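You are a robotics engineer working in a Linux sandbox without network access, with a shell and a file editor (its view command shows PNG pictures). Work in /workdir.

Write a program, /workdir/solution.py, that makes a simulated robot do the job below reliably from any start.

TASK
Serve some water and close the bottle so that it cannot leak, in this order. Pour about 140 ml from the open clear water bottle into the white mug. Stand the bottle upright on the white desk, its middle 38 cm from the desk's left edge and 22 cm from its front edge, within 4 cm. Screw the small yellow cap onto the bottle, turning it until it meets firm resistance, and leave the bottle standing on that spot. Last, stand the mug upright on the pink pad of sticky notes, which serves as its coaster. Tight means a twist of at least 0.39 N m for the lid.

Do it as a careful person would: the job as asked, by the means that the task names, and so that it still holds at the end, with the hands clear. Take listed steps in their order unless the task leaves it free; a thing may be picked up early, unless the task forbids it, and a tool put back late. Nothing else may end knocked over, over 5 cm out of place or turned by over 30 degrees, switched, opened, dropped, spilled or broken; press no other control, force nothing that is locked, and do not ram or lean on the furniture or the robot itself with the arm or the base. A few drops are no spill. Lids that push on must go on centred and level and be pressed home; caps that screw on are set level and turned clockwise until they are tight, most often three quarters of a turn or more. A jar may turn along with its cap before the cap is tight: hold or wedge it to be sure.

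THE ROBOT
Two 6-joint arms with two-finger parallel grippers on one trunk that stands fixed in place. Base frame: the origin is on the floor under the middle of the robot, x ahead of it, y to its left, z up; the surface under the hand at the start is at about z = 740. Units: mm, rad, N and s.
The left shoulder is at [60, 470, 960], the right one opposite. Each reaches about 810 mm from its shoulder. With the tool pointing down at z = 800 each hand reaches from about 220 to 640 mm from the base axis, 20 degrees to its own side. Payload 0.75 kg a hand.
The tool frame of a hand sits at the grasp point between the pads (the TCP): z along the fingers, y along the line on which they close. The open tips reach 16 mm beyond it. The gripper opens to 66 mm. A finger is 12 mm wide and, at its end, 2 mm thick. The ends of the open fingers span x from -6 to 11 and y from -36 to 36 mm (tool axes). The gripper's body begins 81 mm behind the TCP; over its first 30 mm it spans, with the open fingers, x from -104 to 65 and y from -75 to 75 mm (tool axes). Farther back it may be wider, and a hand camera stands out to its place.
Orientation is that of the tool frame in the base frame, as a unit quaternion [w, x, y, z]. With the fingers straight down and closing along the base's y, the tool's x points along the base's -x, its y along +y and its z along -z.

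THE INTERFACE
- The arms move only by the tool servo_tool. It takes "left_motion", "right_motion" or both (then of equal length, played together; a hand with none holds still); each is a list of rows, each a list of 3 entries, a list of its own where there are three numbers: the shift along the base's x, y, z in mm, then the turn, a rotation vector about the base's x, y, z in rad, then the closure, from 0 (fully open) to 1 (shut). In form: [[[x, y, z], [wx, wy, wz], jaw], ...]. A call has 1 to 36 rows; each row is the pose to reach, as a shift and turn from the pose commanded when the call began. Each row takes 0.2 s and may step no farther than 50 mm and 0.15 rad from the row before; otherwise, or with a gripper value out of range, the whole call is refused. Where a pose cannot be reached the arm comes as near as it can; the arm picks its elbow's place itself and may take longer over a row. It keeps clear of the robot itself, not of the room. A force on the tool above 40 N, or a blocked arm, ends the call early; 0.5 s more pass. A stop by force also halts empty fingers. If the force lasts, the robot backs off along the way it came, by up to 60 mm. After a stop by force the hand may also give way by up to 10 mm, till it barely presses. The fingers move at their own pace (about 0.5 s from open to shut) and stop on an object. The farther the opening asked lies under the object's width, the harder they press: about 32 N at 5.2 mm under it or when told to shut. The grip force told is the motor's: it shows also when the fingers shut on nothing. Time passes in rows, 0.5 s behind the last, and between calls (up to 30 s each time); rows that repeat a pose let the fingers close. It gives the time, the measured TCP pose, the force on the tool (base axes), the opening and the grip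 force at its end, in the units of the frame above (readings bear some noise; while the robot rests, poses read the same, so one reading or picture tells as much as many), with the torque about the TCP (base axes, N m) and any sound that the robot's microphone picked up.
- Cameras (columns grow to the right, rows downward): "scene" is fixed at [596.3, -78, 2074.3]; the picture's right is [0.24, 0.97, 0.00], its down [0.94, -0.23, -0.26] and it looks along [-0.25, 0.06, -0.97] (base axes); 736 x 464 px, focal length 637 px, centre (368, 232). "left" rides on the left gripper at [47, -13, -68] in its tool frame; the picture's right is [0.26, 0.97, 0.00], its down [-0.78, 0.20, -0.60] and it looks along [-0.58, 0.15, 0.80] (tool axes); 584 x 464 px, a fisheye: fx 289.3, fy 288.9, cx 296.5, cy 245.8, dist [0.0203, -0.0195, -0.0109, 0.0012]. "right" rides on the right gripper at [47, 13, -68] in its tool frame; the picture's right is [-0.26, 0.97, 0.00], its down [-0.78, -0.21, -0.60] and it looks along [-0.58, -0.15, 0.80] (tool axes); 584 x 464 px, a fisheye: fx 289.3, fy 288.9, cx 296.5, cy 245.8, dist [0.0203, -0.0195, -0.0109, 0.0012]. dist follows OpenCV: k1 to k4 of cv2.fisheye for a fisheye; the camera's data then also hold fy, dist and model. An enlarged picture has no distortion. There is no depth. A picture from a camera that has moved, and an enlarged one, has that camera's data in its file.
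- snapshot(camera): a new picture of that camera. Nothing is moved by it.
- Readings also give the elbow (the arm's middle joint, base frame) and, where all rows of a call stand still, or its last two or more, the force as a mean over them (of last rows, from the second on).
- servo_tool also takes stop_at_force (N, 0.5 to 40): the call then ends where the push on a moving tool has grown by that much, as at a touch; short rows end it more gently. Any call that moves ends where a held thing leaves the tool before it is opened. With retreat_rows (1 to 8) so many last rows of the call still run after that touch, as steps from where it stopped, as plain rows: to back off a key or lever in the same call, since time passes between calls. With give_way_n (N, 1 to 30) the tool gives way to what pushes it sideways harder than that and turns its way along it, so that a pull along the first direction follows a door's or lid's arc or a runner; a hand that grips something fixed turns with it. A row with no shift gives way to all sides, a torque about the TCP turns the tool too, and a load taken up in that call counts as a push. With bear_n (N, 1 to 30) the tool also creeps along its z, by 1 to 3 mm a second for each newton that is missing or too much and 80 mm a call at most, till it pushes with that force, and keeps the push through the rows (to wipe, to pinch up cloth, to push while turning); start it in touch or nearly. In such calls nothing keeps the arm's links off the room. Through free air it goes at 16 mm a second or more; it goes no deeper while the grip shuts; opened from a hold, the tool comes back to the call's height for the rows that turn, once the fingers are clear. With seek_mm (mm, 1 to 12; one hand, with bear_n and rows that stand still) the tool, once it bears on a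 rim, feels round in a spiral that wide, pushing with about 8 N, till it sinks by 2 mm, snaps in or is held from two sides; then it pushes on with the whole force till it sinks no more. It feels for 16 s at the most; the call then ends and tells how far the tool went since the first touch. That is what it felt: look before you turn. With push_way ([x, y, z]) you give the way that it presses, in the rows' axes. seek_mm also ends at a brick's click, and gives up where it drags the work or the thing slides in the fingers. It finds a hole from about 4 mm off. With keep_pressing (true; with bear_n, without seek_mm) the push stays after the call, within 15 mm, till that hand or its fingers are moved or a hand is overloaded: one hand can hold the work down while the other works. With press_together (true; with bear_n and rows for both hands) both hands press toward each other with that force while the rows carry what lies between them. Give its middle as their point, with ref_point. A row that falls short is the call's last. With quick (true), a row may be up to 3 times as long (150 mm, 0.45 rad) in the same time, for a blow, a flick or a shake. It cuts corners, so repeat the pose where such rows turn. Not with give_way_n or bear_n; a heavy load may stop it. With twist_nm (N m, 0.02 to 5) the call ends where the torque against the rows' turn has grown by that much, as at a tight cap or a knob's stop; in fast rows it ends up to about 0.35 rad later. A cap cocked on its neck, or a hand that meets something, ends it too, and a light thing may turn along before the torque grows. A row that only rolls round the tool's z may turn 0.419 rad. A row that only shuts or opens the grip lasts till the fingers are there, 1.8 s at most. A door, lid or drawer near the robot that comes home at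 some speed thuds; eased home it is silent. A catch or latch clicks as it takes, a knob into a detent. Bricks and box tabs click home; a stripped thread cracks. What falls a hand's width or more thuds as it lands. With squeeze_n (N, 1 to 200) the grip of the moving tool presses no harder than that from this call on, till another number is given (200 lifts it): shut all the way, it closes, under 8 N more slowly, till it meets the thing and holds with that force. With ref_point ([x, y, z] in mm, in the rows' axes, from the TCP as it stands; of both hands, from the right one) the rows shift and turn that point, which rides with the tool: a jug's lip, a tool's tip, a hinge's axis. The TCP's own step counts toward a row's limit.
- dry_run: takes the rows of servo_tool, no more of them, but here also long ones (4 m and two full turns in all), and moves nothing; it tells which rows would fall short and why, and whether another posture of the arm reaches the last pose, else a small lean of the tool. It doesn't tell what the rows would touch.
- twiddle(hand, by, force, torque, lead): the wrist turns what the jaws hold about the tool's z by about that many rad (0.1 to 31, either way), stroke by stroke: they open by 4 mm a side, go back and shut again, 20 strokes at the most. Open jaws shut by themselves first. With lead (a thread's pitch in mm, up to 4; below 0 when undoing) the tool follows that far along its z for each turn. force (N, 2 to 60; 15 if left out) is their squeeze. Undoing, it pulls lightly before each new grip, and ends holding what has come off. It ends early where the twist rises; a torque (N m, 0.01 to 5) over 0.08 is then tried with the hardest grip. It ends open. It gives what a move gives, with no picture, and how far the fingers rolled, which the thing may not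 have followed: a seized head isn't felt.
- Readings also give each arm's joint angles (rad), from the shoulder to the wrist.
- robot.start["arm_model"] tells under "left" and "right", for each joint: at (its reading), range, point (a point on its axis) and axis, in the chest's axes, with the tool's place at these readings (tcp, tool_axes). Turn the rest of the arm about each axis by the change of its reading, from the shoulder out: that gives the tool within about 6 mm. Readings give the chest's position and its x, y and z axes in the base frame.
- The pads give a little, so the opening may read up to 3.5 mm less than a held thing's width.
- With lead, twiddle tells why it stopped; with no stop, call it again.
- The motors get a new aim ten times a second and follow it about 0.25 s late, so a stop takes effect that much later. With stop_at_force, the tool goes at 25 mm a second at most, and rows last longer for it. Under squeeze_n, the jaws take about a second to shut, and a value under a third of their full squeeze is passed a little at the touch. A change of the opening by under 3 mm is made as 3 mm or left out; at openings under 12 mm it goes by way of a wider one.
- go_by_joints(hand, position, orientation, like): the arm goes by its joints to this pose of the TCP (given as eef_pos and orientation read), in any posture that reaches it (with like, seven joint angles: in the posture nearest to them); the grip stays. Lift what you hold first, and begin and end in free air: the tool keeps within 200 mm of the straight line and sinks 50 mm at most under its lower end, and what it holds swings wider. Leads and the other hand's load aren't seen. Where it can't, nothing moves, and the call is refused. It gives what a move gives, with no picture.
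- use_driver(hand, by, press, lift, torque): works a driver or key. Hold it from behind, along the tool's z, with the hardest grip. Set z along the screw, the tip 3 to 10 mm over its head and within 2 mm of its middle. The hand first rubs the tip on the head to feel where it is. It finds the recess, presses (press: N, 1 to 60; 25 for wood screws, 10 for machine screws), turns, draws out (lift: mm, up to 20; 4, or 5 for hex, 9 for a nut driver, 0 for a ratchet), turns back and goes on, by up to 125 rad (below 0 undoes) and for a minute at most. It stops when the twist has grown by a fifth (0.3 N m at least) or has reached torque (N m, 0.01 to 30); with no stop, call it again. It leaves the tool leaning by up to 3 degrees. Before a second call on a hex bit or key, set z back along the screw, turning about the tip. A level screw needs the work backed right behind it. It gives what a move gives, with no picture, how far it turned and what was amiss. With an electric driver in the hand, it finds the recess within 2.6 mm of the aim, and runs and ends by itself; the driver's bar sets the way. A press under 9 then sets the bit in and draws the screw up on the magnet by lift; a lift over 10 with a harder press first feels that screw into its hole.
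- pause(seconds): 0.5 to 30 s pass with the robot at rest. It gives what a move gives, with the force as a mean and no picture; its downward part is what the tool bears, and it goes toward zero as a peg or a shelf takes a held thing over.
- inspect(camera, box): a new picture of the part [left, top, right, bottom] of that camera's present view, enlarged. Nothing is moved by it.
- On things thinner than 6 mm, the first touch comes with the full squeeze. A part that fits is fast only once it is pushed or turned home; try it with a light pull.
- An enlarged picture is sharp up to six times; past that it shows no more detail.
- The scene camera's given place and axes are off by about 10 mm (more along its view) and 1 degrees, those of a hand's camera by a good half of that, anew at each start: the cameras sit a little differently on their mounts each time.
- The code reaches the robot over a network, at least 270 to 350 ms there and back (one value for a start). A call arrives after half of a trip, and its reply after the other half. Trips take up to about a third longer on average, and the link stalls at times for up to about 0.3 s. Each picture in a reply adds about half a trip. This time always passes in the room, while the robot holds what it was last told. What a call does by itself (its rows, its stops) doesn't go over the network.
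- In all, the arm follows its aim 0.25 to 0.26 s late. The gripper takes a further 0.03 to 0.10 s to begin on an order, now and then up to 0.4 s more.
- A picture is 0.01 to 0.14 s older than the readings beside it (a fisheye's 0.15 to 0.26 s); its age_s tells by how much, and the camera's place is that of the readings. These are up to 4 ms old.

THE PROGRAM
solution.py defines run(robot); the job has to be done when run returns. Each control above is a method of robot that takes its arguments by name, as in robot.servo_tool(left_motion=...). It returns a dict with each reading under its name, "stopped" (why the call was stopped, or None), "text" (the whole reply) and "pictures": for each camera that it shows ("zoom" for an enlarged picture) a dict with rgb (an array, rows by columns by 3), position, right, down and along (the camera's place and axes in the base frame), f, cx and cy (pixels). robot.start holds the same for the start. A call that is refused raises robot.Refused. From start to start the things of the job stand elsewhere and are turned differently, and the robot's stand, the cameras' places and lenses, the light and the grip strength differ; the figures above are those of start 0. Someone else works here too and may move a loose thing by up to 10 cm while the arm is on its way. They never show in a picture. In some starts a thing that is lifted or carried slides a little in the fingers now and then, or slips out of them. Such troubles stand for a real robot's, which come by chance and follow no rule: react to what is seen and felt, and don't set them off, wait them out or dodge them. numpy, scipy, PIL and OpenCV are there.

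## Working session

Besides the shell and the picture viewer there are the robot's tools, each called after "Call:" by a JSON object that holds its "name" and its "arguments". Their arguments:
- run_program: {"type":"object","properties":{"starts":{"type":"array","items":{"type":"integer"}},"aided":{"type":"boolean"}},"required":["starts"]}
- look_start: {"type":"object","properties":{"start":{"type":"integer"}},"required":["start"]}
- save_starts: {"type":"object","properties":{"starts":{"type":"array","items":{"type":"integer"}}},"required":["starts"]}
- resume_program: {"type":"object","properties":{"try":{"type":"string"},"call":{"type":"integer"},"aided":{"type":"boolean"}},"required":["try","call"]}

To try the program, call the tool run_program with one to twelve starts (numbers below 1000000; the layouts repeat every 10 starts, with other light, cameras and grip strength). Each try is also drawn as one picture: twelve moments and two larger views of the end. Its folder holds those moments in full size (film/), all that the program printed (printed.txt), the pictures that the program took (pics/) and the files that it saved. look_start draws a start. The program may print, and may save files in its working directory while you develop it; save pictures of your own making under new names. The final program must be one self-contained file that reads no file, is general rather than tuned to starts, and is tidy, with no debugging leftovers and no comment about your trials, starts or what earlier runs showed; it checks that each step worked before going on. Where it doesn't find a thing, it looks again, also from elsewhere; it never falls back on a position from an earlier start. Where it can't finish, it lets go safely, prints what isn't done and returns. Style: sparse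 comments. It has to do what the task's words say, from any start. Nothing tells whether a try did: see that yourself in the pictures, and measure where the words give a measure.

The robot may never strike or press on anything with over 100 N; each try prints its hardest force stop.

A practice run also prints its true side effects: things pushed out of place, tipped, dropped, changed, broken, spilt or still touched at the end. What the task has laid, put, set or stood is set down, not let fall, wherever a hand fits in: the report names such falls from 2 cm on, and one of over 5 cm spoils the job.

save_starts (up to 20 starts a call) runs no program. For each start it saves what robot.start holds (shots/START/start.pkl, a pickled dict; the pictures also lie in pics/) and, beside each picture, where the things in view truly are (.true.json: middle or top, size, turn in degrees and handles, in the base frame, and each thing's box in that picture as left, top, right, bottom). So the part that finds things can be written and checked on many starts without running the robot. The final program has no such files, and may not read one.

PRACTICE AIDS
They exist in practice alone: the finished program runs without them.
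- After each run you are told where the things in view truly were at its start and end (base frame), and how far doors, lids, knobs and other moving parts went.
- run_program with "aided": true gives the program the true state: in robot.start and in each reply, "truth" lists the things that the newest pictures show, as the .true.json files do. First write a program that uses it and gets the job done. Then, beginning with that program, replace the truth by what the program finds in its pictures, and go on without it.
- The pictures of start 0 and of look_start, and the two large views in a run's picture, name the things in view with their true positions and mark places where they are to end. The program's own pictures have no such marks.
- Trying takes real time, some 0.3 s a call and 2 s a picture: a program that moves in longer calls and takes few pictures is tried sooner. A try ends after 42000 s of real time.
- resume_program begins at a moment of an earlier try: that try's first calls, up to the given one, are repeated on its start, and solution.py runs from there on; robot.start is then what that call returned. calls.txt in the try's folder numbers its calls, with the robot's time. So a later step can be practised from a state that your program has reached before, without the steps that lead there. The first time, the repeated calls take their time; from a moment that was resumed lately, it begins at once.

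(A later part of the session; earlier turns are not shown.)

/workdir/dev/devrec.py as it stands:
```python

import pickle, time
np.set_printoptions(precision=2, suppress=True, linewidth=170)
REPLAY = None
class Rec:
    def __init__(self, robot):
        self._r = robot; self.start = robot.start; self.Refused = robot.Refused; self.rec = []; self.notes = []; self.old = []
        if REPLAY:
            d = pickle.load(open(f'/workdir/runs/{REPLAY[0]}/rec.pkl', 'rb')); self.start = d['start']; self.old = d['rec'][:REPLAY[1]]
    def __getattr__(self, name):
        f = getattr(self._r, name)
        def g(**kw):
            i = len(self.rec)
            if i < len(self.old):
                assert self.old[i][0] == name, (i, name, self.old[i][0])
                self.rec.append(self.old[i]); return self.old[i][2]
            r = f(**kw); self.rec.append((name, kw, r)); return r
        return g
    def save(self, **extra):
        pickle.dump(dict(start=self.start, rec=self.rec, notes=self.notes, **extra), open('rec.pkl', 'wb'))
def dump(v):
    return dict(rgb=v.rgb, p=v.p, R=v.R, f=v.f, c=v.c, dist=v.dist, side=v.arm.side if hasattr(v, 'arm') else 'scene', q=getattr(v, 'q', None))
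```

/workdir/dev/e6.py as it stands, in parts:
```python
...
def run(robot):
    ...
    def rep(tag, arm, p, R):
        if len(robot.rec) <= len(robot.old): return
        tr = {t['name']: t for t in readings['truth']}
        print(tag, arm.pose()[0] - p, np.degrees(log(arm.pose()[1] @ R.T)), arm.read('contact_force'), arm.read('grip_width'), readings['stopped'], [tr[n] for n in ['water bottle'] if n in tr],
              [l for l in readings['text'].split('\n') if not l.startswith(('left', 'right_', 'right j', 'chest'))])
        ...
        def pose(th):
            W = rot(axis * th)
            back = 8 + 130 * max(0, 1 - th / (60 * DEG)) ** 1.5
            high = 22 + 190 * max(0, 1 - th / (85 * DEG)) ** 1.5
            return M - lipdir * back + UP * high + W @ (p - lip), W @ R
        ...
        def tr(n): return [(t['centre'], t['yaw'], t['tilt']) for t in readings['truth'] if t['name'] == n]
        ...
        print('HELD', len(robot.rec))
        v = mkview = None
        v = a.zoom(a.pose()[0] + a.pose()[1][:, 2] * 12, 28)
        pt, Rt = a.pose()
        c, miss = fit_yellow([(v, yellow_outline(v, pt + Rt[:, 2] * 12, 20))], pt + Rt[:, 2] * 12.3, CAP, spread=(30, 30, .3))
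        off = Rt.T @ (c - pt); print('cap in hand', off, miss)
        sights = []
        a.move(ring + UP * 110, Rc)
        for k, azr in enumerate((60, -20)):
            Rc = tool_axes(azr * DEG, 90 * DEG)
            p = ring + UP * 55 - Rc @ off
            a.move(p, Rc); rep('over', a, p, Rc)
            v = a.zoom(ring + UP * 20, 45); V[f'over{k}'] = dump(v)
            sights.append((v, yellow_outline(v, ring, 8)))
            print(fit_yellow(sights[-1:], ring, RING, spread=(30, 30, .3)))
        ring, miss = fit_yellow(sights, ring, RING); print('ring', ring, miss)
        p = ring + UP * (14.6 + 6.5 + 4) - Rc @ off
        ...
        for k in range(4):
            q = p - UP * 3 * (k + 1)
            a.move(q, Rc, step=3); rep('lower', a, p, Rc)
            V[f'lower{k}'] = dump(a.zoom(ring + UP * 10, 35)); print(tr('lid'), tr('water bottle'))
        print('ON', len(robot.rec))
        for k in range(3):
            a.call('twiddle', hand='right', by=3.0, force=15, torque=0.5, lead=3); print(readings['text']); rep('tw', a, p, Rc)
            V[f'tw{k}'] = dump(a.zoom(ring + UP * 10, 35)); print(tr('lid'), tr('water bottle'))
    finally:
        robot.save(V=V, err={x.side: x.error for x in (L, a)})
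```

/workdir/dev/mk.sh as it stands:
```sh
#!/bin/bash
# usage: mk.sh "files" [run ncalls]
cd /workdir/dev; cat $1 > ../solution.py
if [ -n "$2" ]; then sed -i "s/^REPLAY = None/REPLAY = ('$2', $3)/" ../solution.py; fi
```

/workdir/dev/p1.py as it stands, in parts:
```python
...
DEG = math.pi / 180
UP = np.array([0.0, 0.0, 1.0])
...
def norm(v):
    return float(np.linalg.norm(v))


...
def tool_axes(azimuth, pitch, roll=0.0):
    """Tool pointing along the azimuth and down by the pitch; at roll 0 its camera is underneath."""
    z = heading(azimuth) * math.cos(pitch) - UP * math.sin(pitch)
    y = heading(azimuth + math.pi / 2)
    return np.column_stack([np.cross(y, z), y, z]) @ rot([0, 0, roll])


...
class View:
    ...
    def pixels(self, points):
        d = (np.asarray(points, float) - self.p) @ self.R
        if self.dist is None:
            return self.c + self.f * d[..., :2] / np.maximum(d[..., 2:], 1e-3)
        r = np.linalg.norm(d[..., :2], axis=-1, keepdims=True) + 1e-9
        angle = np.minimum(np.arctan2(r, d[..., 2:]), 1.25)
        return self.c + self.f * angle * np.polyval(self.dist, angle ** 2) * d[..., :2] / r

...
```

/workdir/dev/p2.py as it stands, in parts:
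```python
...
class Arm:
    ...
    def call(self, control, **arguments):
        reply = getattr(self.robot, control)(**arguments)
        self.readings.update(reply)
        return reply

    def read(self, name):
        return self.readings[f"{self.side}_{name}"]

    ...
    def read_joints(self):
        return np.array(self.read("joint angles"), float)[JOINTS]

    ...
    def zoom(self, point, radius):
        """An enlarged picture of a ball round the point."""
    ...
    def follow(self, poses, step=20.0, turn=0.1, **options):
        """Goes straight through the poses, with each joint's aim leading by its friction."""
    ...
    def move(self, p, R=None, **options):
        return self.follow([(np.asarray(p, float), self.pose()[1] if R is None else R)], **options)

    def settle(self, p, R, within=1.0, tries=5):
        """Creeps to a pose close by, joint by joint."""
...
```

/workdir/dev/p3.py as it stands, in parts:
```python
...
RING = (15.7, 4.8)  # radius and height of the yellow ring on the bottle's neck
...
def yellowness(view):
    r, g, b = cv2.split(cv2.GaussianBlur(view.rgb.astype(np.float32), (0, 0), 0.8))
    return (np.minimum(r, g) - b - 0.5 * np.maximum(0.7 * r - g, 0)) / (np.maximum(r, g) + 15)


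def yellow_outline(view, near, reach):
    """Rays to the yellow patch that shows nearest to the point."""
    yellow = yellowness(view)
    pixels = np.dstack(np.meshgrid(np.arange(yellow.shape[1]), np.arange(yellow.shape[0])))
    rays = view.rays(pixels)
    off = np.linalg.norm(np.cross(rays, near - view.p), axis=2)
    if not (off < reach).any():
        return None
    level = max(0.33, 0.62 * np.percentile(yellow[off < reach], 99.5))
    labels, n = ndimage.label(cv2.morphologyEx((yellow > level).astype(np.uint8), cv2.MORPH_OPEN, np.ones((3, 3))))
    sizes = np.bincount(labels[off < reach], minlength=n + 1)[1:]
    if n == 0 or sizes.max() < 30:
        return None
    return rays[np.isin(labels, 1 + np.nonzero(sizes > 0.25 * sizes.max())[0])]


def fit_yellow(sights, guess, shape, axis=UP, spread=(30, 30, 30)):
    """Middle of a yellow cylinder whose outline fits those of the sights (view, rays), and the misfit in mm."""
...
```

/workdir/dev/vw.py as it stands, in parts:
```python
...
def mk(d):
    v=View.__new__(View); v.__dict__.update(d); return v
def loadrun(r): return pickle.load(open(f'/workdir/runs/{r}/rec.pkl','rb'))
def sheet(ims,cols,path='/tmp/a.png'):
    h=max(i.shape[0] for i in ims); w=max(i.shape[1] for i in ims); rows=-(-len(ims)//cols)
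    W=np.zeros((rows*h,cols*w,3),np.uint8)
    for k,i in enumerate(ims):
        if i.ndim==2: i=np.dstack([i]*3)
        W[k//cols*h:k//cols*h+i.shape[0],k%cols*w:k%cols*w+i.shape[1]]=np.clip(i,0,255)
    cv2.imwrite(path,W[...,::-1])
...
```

Call:
{"name": "resume_program", "arguments": {"try": "runs/008_start0", "call": 144, "aided": true}}

```text
start 0: the program crashed; ended at 263 s after 12 calls; force stops 0; side effects: water bottle is still touched; water bottle/cap is still touched; picture: runs/011_start0/film.png
truly, at the start (base frame, mm): water bottle middle [574.0, -49.0, 846.0], turned 119.0 degrees; mug middle [430.0, 32.0, 787.0], turned -179.0 degrees; white desk top top [580.0, -550.0, 740.0], turned -90.0 degrees; sticky notes middle [283.0, 219.0, 745.0], turned 142.0 degrees; wax heater lid middle [346.0, -294.0, 847.0], turned -90.0 degrees; lid middle [300.0, -140.0, 746.0], turned -90.0 degrees; wax heater middle [346.0, -294.0, 783.0], turned -90.0 degrees; heater dial middle [312.0, -382.0, 786.0], turned to 0.0 degrees (shut 0.0, open 240.0); wax heater cord middle [431.0, -308.0, 747.0]
truly, at the end (base frame, mm): water bottle middle [426.0, -79.0, 847.0], turned 118.0 degrees; mug middle [430.0, 32.0, 787.0], turned -179.0 degrees; white desk top top [580.0, -550.0, 740.0], turned -90.0 degrees; sticky notes middle [283.0, 219.0, 745.0], turned 142.0 degrees; lid middle [337.0, -379.0, 1042.0], turned -90.0 degrees; wax heater lid middle [346.0, -294.0, 847.0], turned -90.0 degrees; wax heater middle [346.0, -294.0, 783.0], turned -90.0 degrees; wax heater plug middle [506.0, -297.0, 760.0], turned -72.0 degrees; mouse cord middle [630.0, -186.0, 752.0]; mouse middle [608.0, -226.0, 761.0], turned -82.0 degrees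; wax heater cord middle [431.0, -308.0, 747.0]; round mouse mat middle [575.0, -273.0, 741.0], turned -90.0 degrees; heater dial middle [312.0, -382.0, 786.0], turned to 0.0 degrees (shut 0.0, open 240.0); silver striped mouse middle [615.0, -303.0, 761.0], turned -76.0 degrees; narrow paint brush middle [728.0, -215.0, 773.0], turned -93.0 degrees; old modem middle [742.0, -230.0, 754.0], turned -93.0 degrees
truly, parts that move: heater dial turns from 0 (shut) to 240 (open) degrees: 0 at the start, 0 to 0 on the way, 0 at the end; ctrl key slides from 0 (shut) to 3 (open) mm: -0 at the start, -0 to -0 on the way, -0 at the end
40.71  763.14]
END 144
look [-0.39  0.87 -2.09] [ 0.1   0.05 -0.14] [0.9, -3.1, 6.5] 65.9 None [{'name': 'water bottle', 'centre': [426.0, -79.0, 846.0], 'size': [64.0, 64.0, 213.0], 'yaw': 118.0, 'tilt': 0, 'foot_top_z': [740.0, 953.0]}] ['time: 248.9']
look [-0.42 -0.17 -2.23] [0.11 0.48 0.29] [-0.2, -3.5, 5.5] 65.9 None [{'name': 'water bottle', 'centre': [426.0, -79.0, 846.0], 'size': [64.0, 64.0, 213.0], 'yaw': 118.0, 'tilt': 0, 'foot_top_z': [740.0, 953.0]}] ['time: 251.7']
ring [420.24 -78.18 943.2 ] 0.38409649983091754
around [0.15 0.47 0.73] [0.15 0.06 0.27] [-6.2, 15.7, 4.1] 65.9 None [{'name': 'water bottle', 'centre': [426.0, -79.0, 846.0], 'size': [64.0, 64.0, 213.0], 'yaw': 118.0, 'tilt': 0, 'foot_top_z': [740.0, 953.0]}] ['time: 254.6']
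down [ 0.57 -0.16  1.8 ] [-0.37  0.04  0.22] [-4.8, 14.8, 5.8] 65.9 None [{'name': 'water bottle', 'centre': [426.0, -79.0, 846.0], 'size': [64.0, 64.0, 213.0], 'yaw': 118.0, 'tilt': 0, 'foot_top_z': [740.0, 953.0]}] ['time: 257.1']
settle [-0.5  -0.66  0.42] [-0.18 -0.1  -0.06] [-3.4, 7.4, -0.2] 65.9 None [{'name': 'water bottle', 'centre': [426.0, -79.0, 846.0], 'size': [64.0, 64.0, 213.0], 'yaw': 118.0, 'tilt': 0, 'foot_top_z': [740.0, 953.0]}] ['time: 259.7']
grip [-0.12 -1.07  0.41] [-0.05 -0.1  -0.41] [-2.4, 9.7, 1.4] 55.7 None [{'name': 'water bottle', 'centre': [426.0, -79.0, 847.0], 'size': [64.0, 64.0, 213.0], 'yaw': 118.0, 'tilt': 0, 'foot_top_z': [740.0, 953.0]}] ['time: 262.0']
HELD 155
cap in hand [-0.23  0.33 12.32] 0.686948057229711
Traceback (most recent call last):
  File "solution.py", line 574, in run
    a.move(ring + UP * 110, Rc)
    ~~~~~~^^^^^^^^^^^^^^^^^^^^^
  File "solution.py", line 260, in move
    return self.follow([(np.asarray(p, float), self.pose()[1] if R is None else R)], **options)
           ~~~~~~~~~~~^^^^^^^^^^^^^^^^^^^^^^^^^^^^^^^^^^^^^^^^^^^^^^^^^^^^^^^^^^^^^^^^^^^^^^^^^
  File "solution.py", line 244, in follow
    path.append(self.posture(last[0] + d * i / n, rot(w * i / n) @ last[1], path[-1]))
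                ~~~~~~~~~~~~^^^^^^^^^^^^^^^^^^^^^^^^^^^^^^^^^^^^^^^^^^^^^^^^^^^^^^^^^
  File "solution.py", line 202, in posture
    raise Failed(f"the {self.side} hand can't reach {np.round(p)}")
<run_path>.Failed: the right hand can't reach [ 420.  -78. 1053.]
```

```bash
cd /workdir; sed -i 's/a.move(ring + UP \* 110, Rc)/a.move(ring + UP * 80 + [-50, -50, 0], Rc)/' dev/e6.py; dev/mk.sh "p1.py p2.py p3.py devrec.py e6.py" 011_start0 155;  tail -3 runs/011_start0/calls.txt
```

```text
154 259.7 s servo_tool
155 262.0 s servo_tool
156 262.4 s inspect
```

Call:
{"name": "resume_program", "arguments": {"try": "runs/011_start0", "call": 155, "aided": true}}

```text
start 0: the program ran to its end; ended at 324 s after 27 calls; force stops 0; side effects: water bottle is still touched; picture: runs/012_start0/film.png
truly, at the start (base frame, mm): water bottle middle [574.0, -49.0, 846.0], turned 119.0 degrees; mug middle [430.0, 32.0, 787.0], turned -179.0 degrees; white desk top top [580.0, -550.0, 740.0], turned -90.0 degrees; sticky notes middle [283.0, 219.0, 745.0], turned 142.0 degrees; wax heater lid middle [346.0, -294.0, 847.0], turned -90.0 degrees; lid middle [300.0, -140.0, 746.0], turned -90.0 degrees; wax heater middle [346.0, -294.0, 783.0], turned -90.0 degrees; heater dial middle [312.0, -382.0, 786.0], turned to 0.0 degrees (shut 0.0, open 240.0); wax heater cord middle [431.0, -308.0, 747.0]
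truly, at the end (base frame, mm): water bottle middle [425.0, -79.0, 847.0], turned 118.0 degrees; mug middle [430.0, 32.0, 787.0], turned -179.0 degrees; white desk top top [580.0, -550.0, 740.0], turned -90.0 degrees; sticky notes middle [283.0, 219.0, 745.0], turned 142.0 degrees; lid middle [425.0, -79.0, 953.0], turned 128.0 degrees; screw middle [528.0, 55.0, 742.0], turned -83.0 degrees; screw middle [542.0, 51.0, 742.0], turned -100.0 degrees; screw middle [563.0, 48.0, 742.0], turned -95.0 degrees; screw middle [553.0, 60.0, 742.0], turned -88.0 degrees; screw middle [575.0, 57.0, 742.0], turned -80.0 degrees; screw middle [587.0, 45.0, 742.0], turned -70.0 degrees; wax heater lid middle [346.0, -294.0, 847.0], turned -90.0 degrees; wax heater middle [346.0, -294.0, 783.0], turned -90.0 degrees; wax heater plug middle [506.0, -297.0, 760.0], turned -72.0 degrees; mouse cord middle [630.0, -186.0, 752.0]; mouse middle [608.0, -226.0, 761.0], turned -82.0 degrees
truly, parts that move: heater dial turns from 0 (shut) to 240 (open) degrees: 0 at the start, 0 to 0 on the way, 0 at the end; ctrl key slides from 0 (shut) to 3 (open) mm: -0 at the start, -0 to -0 on the way, -0 at the end
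 [0.582, 0.095, 0.8, -0.113]
left_contact_force: [-1.8, 7.9, 0.6]
left_mean force: [-2.58, 7.27, 0.33]
left_torque: [0.0, 0.03, -0.05]
left_grip_width: 55.7
left_grip_force: 17.4
left_joint angles: [1.19, 0.948, 0.0, 1.292, -1.765, 0.848, 2.276]
left_elbow: [162.9, 211.9, 1087.0]
right_eef_pos: [424.8, -67.9, 995.8]
right_orientation: [0.003, 0.781, 0.624, 0.018]
right_contact_force: [3.4, 3.1, 1.1]
right_mean force: [3.47, 3.13, 0.49]
right_torque: [0.04, 0.1, 0.0]
right_grip_width: 0.0
right_grip_force: 0.0
right_joint angles: [0.838, 0.703, 0.0, 0.717, -0.01, 1.688, 2.63]
right_elbow: [220.0, -292.1, 1149.9]
chest position: [-0.0, 0.1, 960.0]
chest axes: [[1.0, 0.0, 0.0], [0.0, 1.0, 0.0], [0.0, 0.0, 1.0]]
fingers rolled: 0.0
strokes: 0
stopped: the jaws are shut, and hold nothing
tw [  2.15   0.84 -37.54] [ -0.43   0.19 -83.9 ] [3.4, 3.1, 1.1] 0.0 the jaws are shut, and hold nothing [{'name': 'water bottle', 'centre': [425.0, -79.0, 847.0], 'size': [64.0, 64.0, 213.0], 'yaw': 118.0, 'tilt': 1, 'foot_top_z': [740.0, 954.0]}] ['time: 320.1', 'fingers rolled: 0.0', 'strokes: 0', 'stopped: the jaws are shut, and hold nothing']
[([425.0, -79.0, 953.0], 128.0, 1)] [([425.0, -79.0, 847.0], 118.0, 1)]
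time: 323.0
left_eef_pos: [432.6, -65.1, 841.4]
left_orientation: [0.582, 0.095, 0.8, -0.113]
left_contact_force: [-2.1, 8.1, -0.1]
left_mean force: [-2.54, 7.16, 0.37]
left_torque: [0.05, 0.04, -0.05]
left_grip_width: 55.7
left_grip_force: 17.8
left_joint angles: [1.19, 0.948, 0.0, 1.292, -1.765, 0.848, 2.276]
left_elbow: [162.9, 211.9, 1087.0]
right_eef_pos: [424.8, -67.9, 995.8]
right_orientation: [0.003, 0.781, 0.624, 0.018]
right_contact_force: [3.5, 3.4, 0.6]
right_mean force: [3.57, 3.39, 0.6]
right_torque: [0.05, 0.05, 0.01]
right_grip_width: 0.0
right_grip_force: 0.1
right_joint angles: [0.838, 0.703, 0.0, 0.717, -0.01, 1.688, 2.63]
right_elbow: [220.0, -292.1, 1149.9]
chest position: [-0.0, 0.1, 960.0]
chest axes: [[1.0, 0.0, 0.0], [0.0, 1.0, 0.0], [0.0, 0.0, 1.0]]
fingers rolled: 0.0
strokes: 0
stopped: the jaws are shut, and hold nothing
tw [  2.15   0.84 -37.54] [ -0.43   0.19 -83.9 ] [3.5, 3.4, 0.6] 0.0 the jaws are shut, and hold nothing [{'name': 'water bottle', 'centre': [425.0, -79.0, 847.0], 'size': [64.0, 64.0, 213.0], 'yaw': 118.0, 'tilt': 1, 'foot_top_z': [740.0, 954.0]}] ['time: 323.0', 'fingers rolled: 0.0', 'strokes: 0', 'stopped: the jaws are shut, and hold nothing']
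[([425.0, -79.0, 953.0], 128.0, 1)] [([425.0, -79.0, 847.0], 118.0, 1)]
```

```bash
cd /workdir; sed -n '/HELD/,$p' runs/012_start0/printed.txt | grep -v "^left\|^chest\|elbow" | cut -c1-230 | head -60; cat > /tmp/s.py <<'E'
import sys; sys.path.insert(0,'/workdir/dev')
from vw import *
d=loadrun('012_start0'); V=d['V']
sheet([V[k]['rgb'] for k in ['over0','over1','above','lower0','lower1','lower2','lower3','tw0']],4)
E
python3 /tmp/s.py
```

```text
HELD 155
cap in hand [-0.15  0.39 12.32] 0.6652752644273818
over [-0.88  0.12  0.98] [-0.02 -0.02  0.11] [-18.1, -20.8, -10.2] 30.6 None [{'name': 'water bottle', 'centre': [426.0, -79.0, 847.0], 'size': [64.0, 64.0, 213.0], 'yaw': 118.0, 'tilt': 0, 'foot_top_z': [740.0, 953.0]}] ['time: 2
(array([429.57, -64.81, 943.2 ]), 13.277581520825098)
over [-0.63  1.02 -0.94] [0.18 0.01 0.45] [21.9, 23.7, 8.4] 30.6 None [{'name': 'water bottle', 'centre': [425.0, -79.0, 847.0], 'size': [64.0, 64.0, 213.0], 'yaw': 118.0, 'tilt': 0, 'foot_top_z': [740.0, 953.0]}] ['time: 278.3']
(array([422.4 , -81.14, 943.2 ]), 14.06211905771995)
ring [419.78 -76.98 996.88] 1.430131500491925
above [ 0.2   0.43 -0.65] [ 0.06  0.12 -0.02] [12.1, 15.4, 8.9] 30.6 None [{'name': 'water bottle', 'centre': [425.0, -80.0, 847.0], 'size': [64.0, 64.0, 213.0], 'yaw': 118.0, 'tilt': 0, 'foot_top_z': [740.0, 953.0]}] ['time: 287.
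[([425.0, -76.0, 1016.0], -170.0, 0)] [([425.0, -80.0, 847.0], 118.0, 0)]
ABOVE 168
lower [ 0.03  0.48 -4.9 ] [-0.14  0.28 -0.03] [23.9, 26.3, 10.3] 30.6 None [{'name': 'water bottle', 'centre': [425.0, -80.0, 847.0], 'size': [64.0, 64.0, 213.0], 'yaw': 118.0, 'tilt': 0, 'foot_top_z': [740.0, 953.0]}] ['time: 289
[([425.0, -76.0, 1012.0], -170.0, 0)] [([425.0, -80.0, 847.0], 118.0, 0)]
lower [ 0.44  0.39 -5.89] [-0.14  0.28 -0.04] [21.9, 24.9, 9.0] 30.6 None [{'name': 'water bottle', 'centre': [425.0, -80.0, 847.0], 'size': [64.0, 64.0, 213.0], 'yaw': 118.0, 'tilt': 0, 'foot_top_z': [740.0, 953.0]}] ['time: 291.
[([426.0, -76.0, 1011.0], -170.0, 0)] [([425.0, -80.0, 847.0], 118.0, 0)]
lower [  0.14   0.31 -10.35] [-0.23  0.41 -0.06] [25.0, 27.6, 9.1] 30.6 None [{'name': 'water bottle', 'centre': [425.0, -80.0, 847.0], 'size': [64.0, 64.0, 213.0], 'yaw': 118.0, 'tilt': 0, 'foot_top_z': [740.0, 953.0]}] ['time: 2
[([426.0, -76.0, 1006.0], -170.0, 1)] [([425.0, -80.0, 847.0], 118.0, 0)]
lower [  0.44   0.24 -14.2 ] [-0.15  0.18  0.28] [23.8, 26.1, 10.9] 30.6 None [{'name': 'water bottle', 'centre': [425.0, -80.0, 847.0], 'size': [64.0, 64.0, 213.0], 'yaw': 118.0, 'tilt': 0, 'foot_top_z': [740.0, 953.0]}] ['time: 
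[([426.0, -76.0, 1003.0], -170.0, 0)] [([425.0, -80.0, 847.0], 118.0, 0)]
ON 176
time: 317.1
right_eef_pos: [424.8, -67.9, 995.8]
right_orientation: [0.003, 0.781, 0.624, 0.018]
right_contact_force: [3.8, 2.2, 0.7]
right_mean force: [3.51, 3.38, 0.67]
right_torque: [0.06, 0.06, 0.01]
right_grip_width: 0.0
right_grip_force: 0.1
right_joint angles: [0.838, 0.703, 0.0, 0.717, -0.01, 1.688, 2.63]
fingers rolled: 1.047
strokes: 1
stopped: the grip shut on nothing
tw [  2.15   0.84 -37.54] [ -0.43   0.19 -83.9 ] [3.8, 2.2, 0.7] 0.0 the grip shut on nothing [{'name': 'water bottle', 'centre': [425.0, -79.0, 847.0], 'size': [64.0, 64.0, 213.0], 'yaw': 118.0, 'tilt': 1, 'foot_top_z': [740.0, 9
[([425.0, -79.0, 953.0], 128.0, 1)] [([425.0, -79.0, 847.0], 118.0, 1)]
time: 320.1
right_eef_pos: [424.8, -67.9, 995.8]
right_orientation: [0.003, 0.781, 0.624, 0.018]
right_contact_force: [3.4, 3.1, 1.1]
right_mean force: [3.47, 3.13, 0.49]
right_torque: [0.04, 0.1, 0.0]
right_grip_width: 0.0
right_grip_force: 0.0
right_joint angles: [0.838, 0.703, 0.0, 0.717, -0.01, 1.688, 2.63]
fingers rolled: 0.0
strokes: 0
stopped: the jaws are shut, and hold nothing
tw [  2.15   0.84 -37.54] [ -0.43   0.19 -83.9 ] [3.4, 3.1, 1.1] 0.0 the jaws are shut, and hold nothing [{'name': 'water bottle', 'centre': [425.0, -79.0, 847.0], 'size': [64.0, 64.0, 213.0], 'yaw': 118.0, 'tilt': 1, 'foot_top_z'
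[([425.0, -79.0, 953.0], 128.0, 1)] [([425.0, -79.0, 847.0], 118.0, 1)]
time: 323.0
right_eef_pos: [424.8, -67.9, 995.8]
right_orientation: [0.003, 0.781, 0.624, 0.018]
right_contact_force: [3.5, 3.4, 0.6]
right_mean force: [3.57, 3.39, 0.6]
right_torque: [0.05, 0.05, 0.01]
right_grip_width: 0.0
right_grip_force: 0.1
right_joint angles: [0.838, 0.703, 0.0, 0.717, -0.01, 1.688, 2.63]
fingers rolled: 0.0
strokes: 0
stopped: the jaws are shut, and hold nothing
tw [  2.15   0.84 -37.54] [ -0.43   0.19 -83.9 ] [3.5, 3.4, 0.6] 0.0 the jaws are shut, and hold nothing [{'name': 'water bottle', 'centre': [425.0, -79.0, 847.0], 'size': [64.0, 64.0, 213.0], 'yaw': 118.0, 'tilt': 1, 'foot_top_z'
```

View /tmp/a.png

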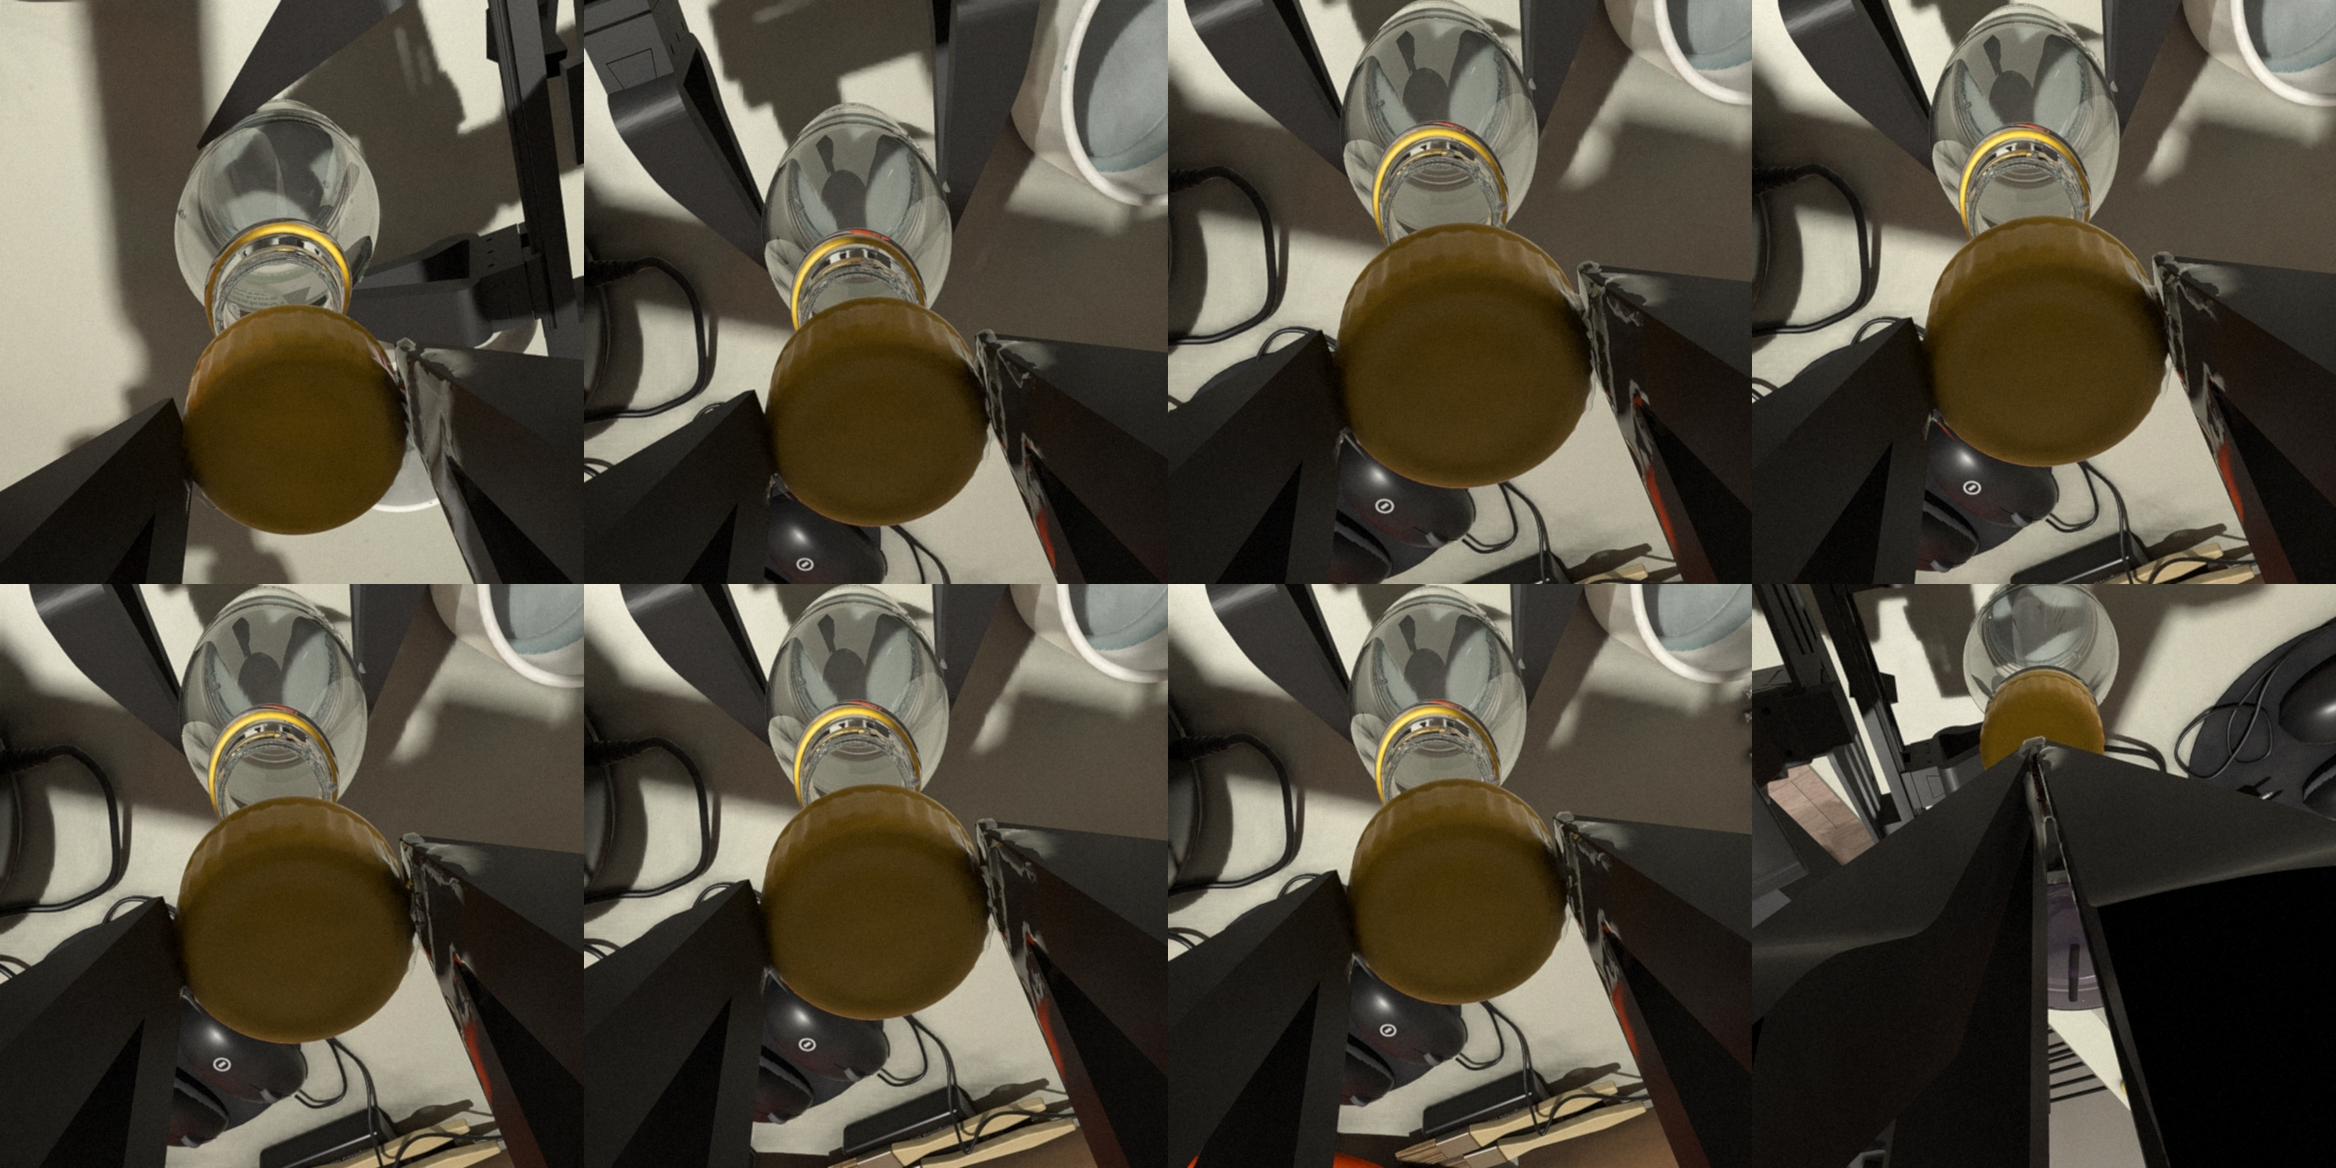

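```bash
cd /workdir; python3 - <<'E'
s=open('dev/p3.py').read()
s=s.replace("def yellow_outline(view, near, reach):","def yellow_outline(view, near, reach, avoid=None):")
s=s.replace("    if not (off < reach).any():","    if avoid is not None:\n        yellow[np.linalg.norm(np.cross(rays, avoid - view.p), axis=2) < 19.5] = 0\n    if not (off < reach).any():")
open('dev/p3.py','w').write(s)
s=open('dev/e6.py').read()
i=s.index("        for k, azr in enumerate((60, -20))"); j=s.index("    finally:")
s=s[:i]+"""        for k, azr in enumerate((40, 120)):
            Rc = tool_axes(azr * DEG, 90 * DEG)
            p = ring + UP * 45 - Rc @ (off + [26, 0, 0])
            a.move(p, Rc); rep('over', a, p, Rc)
            v = a.zoom(ring + UP * 15, 45); V[f'over{k}'] = dump(v)
            sights.append((v, yellow_outline(v, ring, 20, a.pose()[0] + a.pose()[1] @ off)))
            print(fit_yellow(sights[-1:], ring, RING, spread=(30, 30, .3)))
        ring, miss = fit_yellow(sights, ring, RING); print('ring', ring, miss)
        p = ring + UP * (14.6 + 6.5 + 4) - Rc @ off
        a.follow([(p + UP * 8, Rc), (p, Rc)], step=8); a.settle(p, Rc, within=0.6); rep('above', a, p, Rc)
        V['above'] = dump(a.zoom(ring + UP * 10, 35)); print(tr('lid'), tr('water bottle'))
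        print('ABOVE', len(robot.rec))
        for k in range(4):
            q = p - UP * 3.5 * (k + 1)
            a.move(q, Rc, step=3); rep('lower', a, p, Rc)
            V[f'lower{k}'] = dump(a.zoom(ring + UP * 10, 35)); print(tr('lid'), tr('water bottle'))
        print('ON', len(robot.rec))
        for k in range(3):
            a.call('twiddle', hand='right', by=3.0, force=15, torque=0.5, lead=3); rep('tw', a, p, Rc); print(a.read('torque'), a.read_joints())
            V[f'tw{k}'] = dump(a.zoom(ring + UP * 10, 35)); print(tr('lid'), tr('water bottle'))
"""+s[j:]
s=s.replace("[tr[n] for n in ['water bottle'] if n in tr],","")
open('dev/e6.py','w').write(s)
E
dev/mk.sh "p1.py p2.py p3.py devrec.py e6.py" 011_start0 155
```

```text
(no output)
```

Call:
{"name": "resume_program", "arguments": {"try": "runs/011_start0", "call": 155, "aided": true}}

```text
start 0: the program crashed; ended at 272 s after 2 calls; force stops 0; side effects: water bottle is still touched; water bottle/cap is still touched; picture: runs/013_start0/film.png
truly, at the start (base frame, mm): water bottle middle [574.0, -49.0, 846.0], turned 119.0 degrees; mug middle [430.0, 32.0, 787.0], turned -179.0 degrees; white desk top top [580.0, -550.0, 740.0], turned -90.0 degrees; sticky notes middle [283.0, 219.0, 745.0], turned 142.0 degrees; wax heater lid middle [346.0, -294.0, 847.0], turned -90.0 degrees; lid middle [300.0, -140.0, 746.0], turned -90.0 degrees; wax heater middle [346.0, -294.0, 783.0], turned -90.0 degrees; heater dial middle [312.0, -382.0, 786.0], turned to 0.0 degrees (shut 0.0, open 240.0); wax heater cord middle [431.0, -308.0, 747.0]
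truly, at the end (base frame, mm): water bottle middle [426.0, -79.0, 847.0], turned 118.0 degrees; mug middle [430.0, 32.0, 787.0], turned -179.0 degrees; white desk top top [580.0, -550.0, 740.0], turned -90.0 degrees; sticky notes middle [283.0, 219.0, 745.0], turned 142.0 degrees; lid middle [377.0, -126.0, 1006.0], turned -90.0 degrees; screw middle [563.0, 48.0, 742.0], turned -95.0 degrees; screw middle [575.0, 57.0, 742.0], turned -80.0 degrees; screw middle [587.0, 45.0, 742.0], turned -70.0 degrees; wax heater lid middle [346.0, -294.0, 847.0], turned -90.0 degrees; wax pot middle [346.0, -294.0, 797.0], turned -90.0 degrees; wax heater middle [346.0, -294.0, 783.0], turned -90.0 degrees; wax heater plug middle [506.0, -297.0, 760.0], turned -72.0 degrees; mouse cord middle [630.0, -186.0, 752.0]; mouse middle [608.0, -226.0, 761.0], turned -82.0 degrees; wax heater cord middle [431.0, -308.0, 747.0]; round mouse mat middle [575.0, -273.0, 741.0], turned -90.0 degrees
truly, parts that move: heater dial turns from 0 (shut) to 240 (open) degrees: 0 at the start, 0 to 0 on the way, 0 at the end
7073 0.6777887742117913 [array([ 1.48, -0.03, -0.19, -1.31,  0.21, -0.83,  0.21, -0.49,  0.22, -0.3 , -0.03,  0.33]), array([-0.68,  0.  , -0.27,  0.34,  1.03,  0.24,  2.01, -0.48,  0.1 , -1.64, -0.84,  1.36])]
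ring [569.2  -51.12 942.72] 0.348599982514572
NEW 114
the left hand can't reach [403.  55. 909.]
the left hand can't reach [400.  44. 888.]
cap [ 293.93 -140.74  750.82] 0.36490830106779115
[{'name': 'lid', 'centre': [300.0, -139.0, 1005.0], 'size': [32.0, 32.0, 13.0], 'yaw': -90.0, 'tilt': 0, 'foot_top_z': [998.0, 1011.0]}] [ 293.93 -140.74  750.82] [ 293.64 -140.71  763.14]
END 144
ring [420.24 -78.18 943.2 ] 0.38409649983091754
HELD 155
cap in hand [-0.17  0.42 12.32] 0.6571179849864605
Traceback (most recent call last):
  File "solution.py", line 580, in run
    a.move(p, Rc); rep('over', a, p, Rc)
    ~~~~~~^^^^^^^
  File "solution.py", line 260, in move
    return self.follow([(np.asarray(p, float), self.pose()[1] if R is None else R)], **options)
           ~~~~~~~~~~~^^^^^^^^^^^^^^^^^^^^^^^^^^^^^^^^^^^^^^^^^^^^^^^^^^^^^^^^^^^^^^^^^^^^^^^^^
  File "solution.py", line 244, in follow
    path.append(self.posture(last[0] + d * i / n, rot(w * i / n) @ last[1], path[-1]))
                ~~~~~~~~~~~~^^^^^^^^^^^^^^^^^^^^^^^^^^^^^^^^^^^^^^^^^^^^^^^^^^^^^^^^^
  File "solution.py", line 202, in posture
    raise Failed(f"the {self.side} hand can't reach {np.round(p)}")
<run_path>.Failed: the right hand can't reach [ 440.  -62. 1001.]
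```

```bash
cd /workdir; sed -i 's/enumerate((40, 120))/enumerate((-63, 157))/' dev/e6.py; dev/mk.sh "p1.py p2.py p3.py devrec.py e6.py" 011_start0 155
```

```text
(no output)
```

Call:
{"name": "resume_program", "arguments": {"try": "runs/011_start0", "call": 155, "aided": true}}

```text
start 0: the program crashed; ended at 278 s after 4 calls; force stops 0; side effects: water bottle is still touched; water bottle/cap is still touched; picture: runs/014_start0/film.png
truly, at the start (base frame, mm): water bottle middle [574.0, -49.0, 846.0], turned 119.0 degrees; mug middle [430.0, 32.0, 787.0], turned -179.0 degrees; white desk top top [580.0, -550.0, 740.0], turned -90.0 degrees; sticky notes middle [283.0, 219.0, 745.0], turned 142.0 degrees; wax heater lid middle [346.0, -294.0, 847.0], turned -90.0 degrees; lid middle [300.0, -140.0, 746.0], turned -90.0 degrees; wax heater middle [346.0, -294.0, 783.0], turned -90.0 degrees; heater dial middle [312.0, -382.0, 786.0], turned to 0.0 degrees (shut 0.0, open 240.0); wax heater cord middle [431.0, -308.0, 747.0]
truly, at the end (base frame, mm): water bottle middle [426.0, -79.0, 847.0], turned 118.0 degrees; mug middle [430.0, 32.0, 787.0], turned -179.0 degrees; white desk top top [580.0, -550.0, 740.0], turned -90.0 degrees; sticky notes middle [283.0, 219.0, 745.0], turned 142.0 degrees; lid middle [437.0, -101.0, 984.0], turned 146.0 degrees; screw middle [528.0, 55.0, 742.0], turned -83.0 degrees; screw middle [542.0, 51.0, 742.0], turned -100.0 degrees; screw middle [563.0, 48.0, 742.0], turned -95.0 degrees; screw middle [553.0, 60.0, 742.0], turned -88.0 degrees; screw middle [575.0, 57.0, 742.0], turned -80.0 degrees; screw middle [587.0, 45.0, 742.0], turned -70.0 degrees; wax heater lid middle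 [346.0, -294.0, 847.0], turned -90.0 degrees; wax pot middle [346.0, -294.0, 797.0], turned -90.0 degrees; wax heater middle [346.0, -294.0, 783.0], turned -90.0 degrees; wax heater plug middle [506.0, -297.0, 760.0], turned -72.0 degrees; mouse cord middle [630.0, -186.0, 752.0]
truly, parts that move: heater dial turns from 0 (shut) to 240 (open) degrees: 0 at the start, 0 to 0 on the way, 0 at the end
7073 0.6777887742117913 [array([ 1.48, -0.03, -0.19, -1.31,  0.21, -0.83,  0.21, -0.49,  0.22, -0.3 , -0.03,  0.33]), array([-0.68,  0.  , -0.27,  0.34,  1.03,  0.24,  2.01, -0.48,  0.1 , -1.64, -0.84,  1.36])]
ring [569.2  -51.12 942.72] 0.348599982514572
NEW 114
the left hand can't reach [403.  55. 909.]
the left hand can't reach [400.  44. 888.]
cap [ 293.93 -140.74  750.82] 0.36490830106779115
[{'name': 'lid', 'centre': [300.0, -139.0, 1005.0], 'size': [32.0, 32.0, 13.0], 'yaw': -90.0, 'tilt': 0, 'foot_top_z': [998.0, 1011.0]}] [ 293.93 -140.74  750.82] [ 293.64 -140.71  763.14]
END 144
ring [420.24 -78.18 943.2 ] 0.38409649983091754
HELD 155
cap in hand [-0.17  0.41 12.32] 0.6509417869000382
over [-0.52 -0.78  0.99] [ 0.13  0.07 -0.2 ] [-15.4, -14.4, -6.3] 30.6 None ['time: 277.5']
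(array([417.61, -77.55, 943.19]), 3.446144190180469)
Traceback (most recent call last):
  File "solution.py", line 580, in run
    a.move(p, Rc); rep('over', a, p, Rc)
    ~~~~~~^^^^^^^
  File "solution.py", line 260, in move
    return self.follow([(np.asarray(p, float), self.pose()[1] if R is None else R)], **options)
           ~~~~~~~~~~~^^^^^^^^^^^^^^^^^^^^^^^^^^^^^^^^^^^^^^^^^^^^^^^^^^^^^^^^^^^^^^^^^^^^^^^^^
  File "solution.py", line 244, in follow
    path.append(self.posture(last[0] + d * i / n, rot(w * i / n) @ last[1], path[-1]))
                ~~~~~~~~~~~~^^^^^^^^^^^^^^^^^^^^^^^^^^^^^^^^^^^^^^^^^^^^^^^^^^^^^^^^^
  File "solution.py", line 202, in posture
    raise Failed(f"the {self.side} hand can't reach {np.round(p)}")
<run_path>.Failed: the right hand can't reach [ 415.  -86. 1001.]
```

```bash
cd /workdir; cat dev/p1.py dev/p2.py dev/p3.py > /tmp/lib.py; cat > /tmp/s.py <<'E'
import sys; sys.path.insert(0,'/workdir/dev')
from vw import *
from lib import *
d=loadrun('014_start0'); V=d['V']
v=mk(V['over0']); ring=np.array([420.24,-78.18,943.2])
Rc = tool_axes(-63 * DEG, 90 * DEG); c=ring+UP*45-Rc@[26,0,0]
r=yellow_outline(v,ring,20,c); im=v.rgb.copy()
uv=v.pixels(v.p+r*100).round().astype(int); im[uv[:,1],uv[:,0]]=(255,0,0)
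sheet([v.rgb,yellowness(v)*255,im],3)
E
python3 /tmp/s.py
```

```text
(no output)
```

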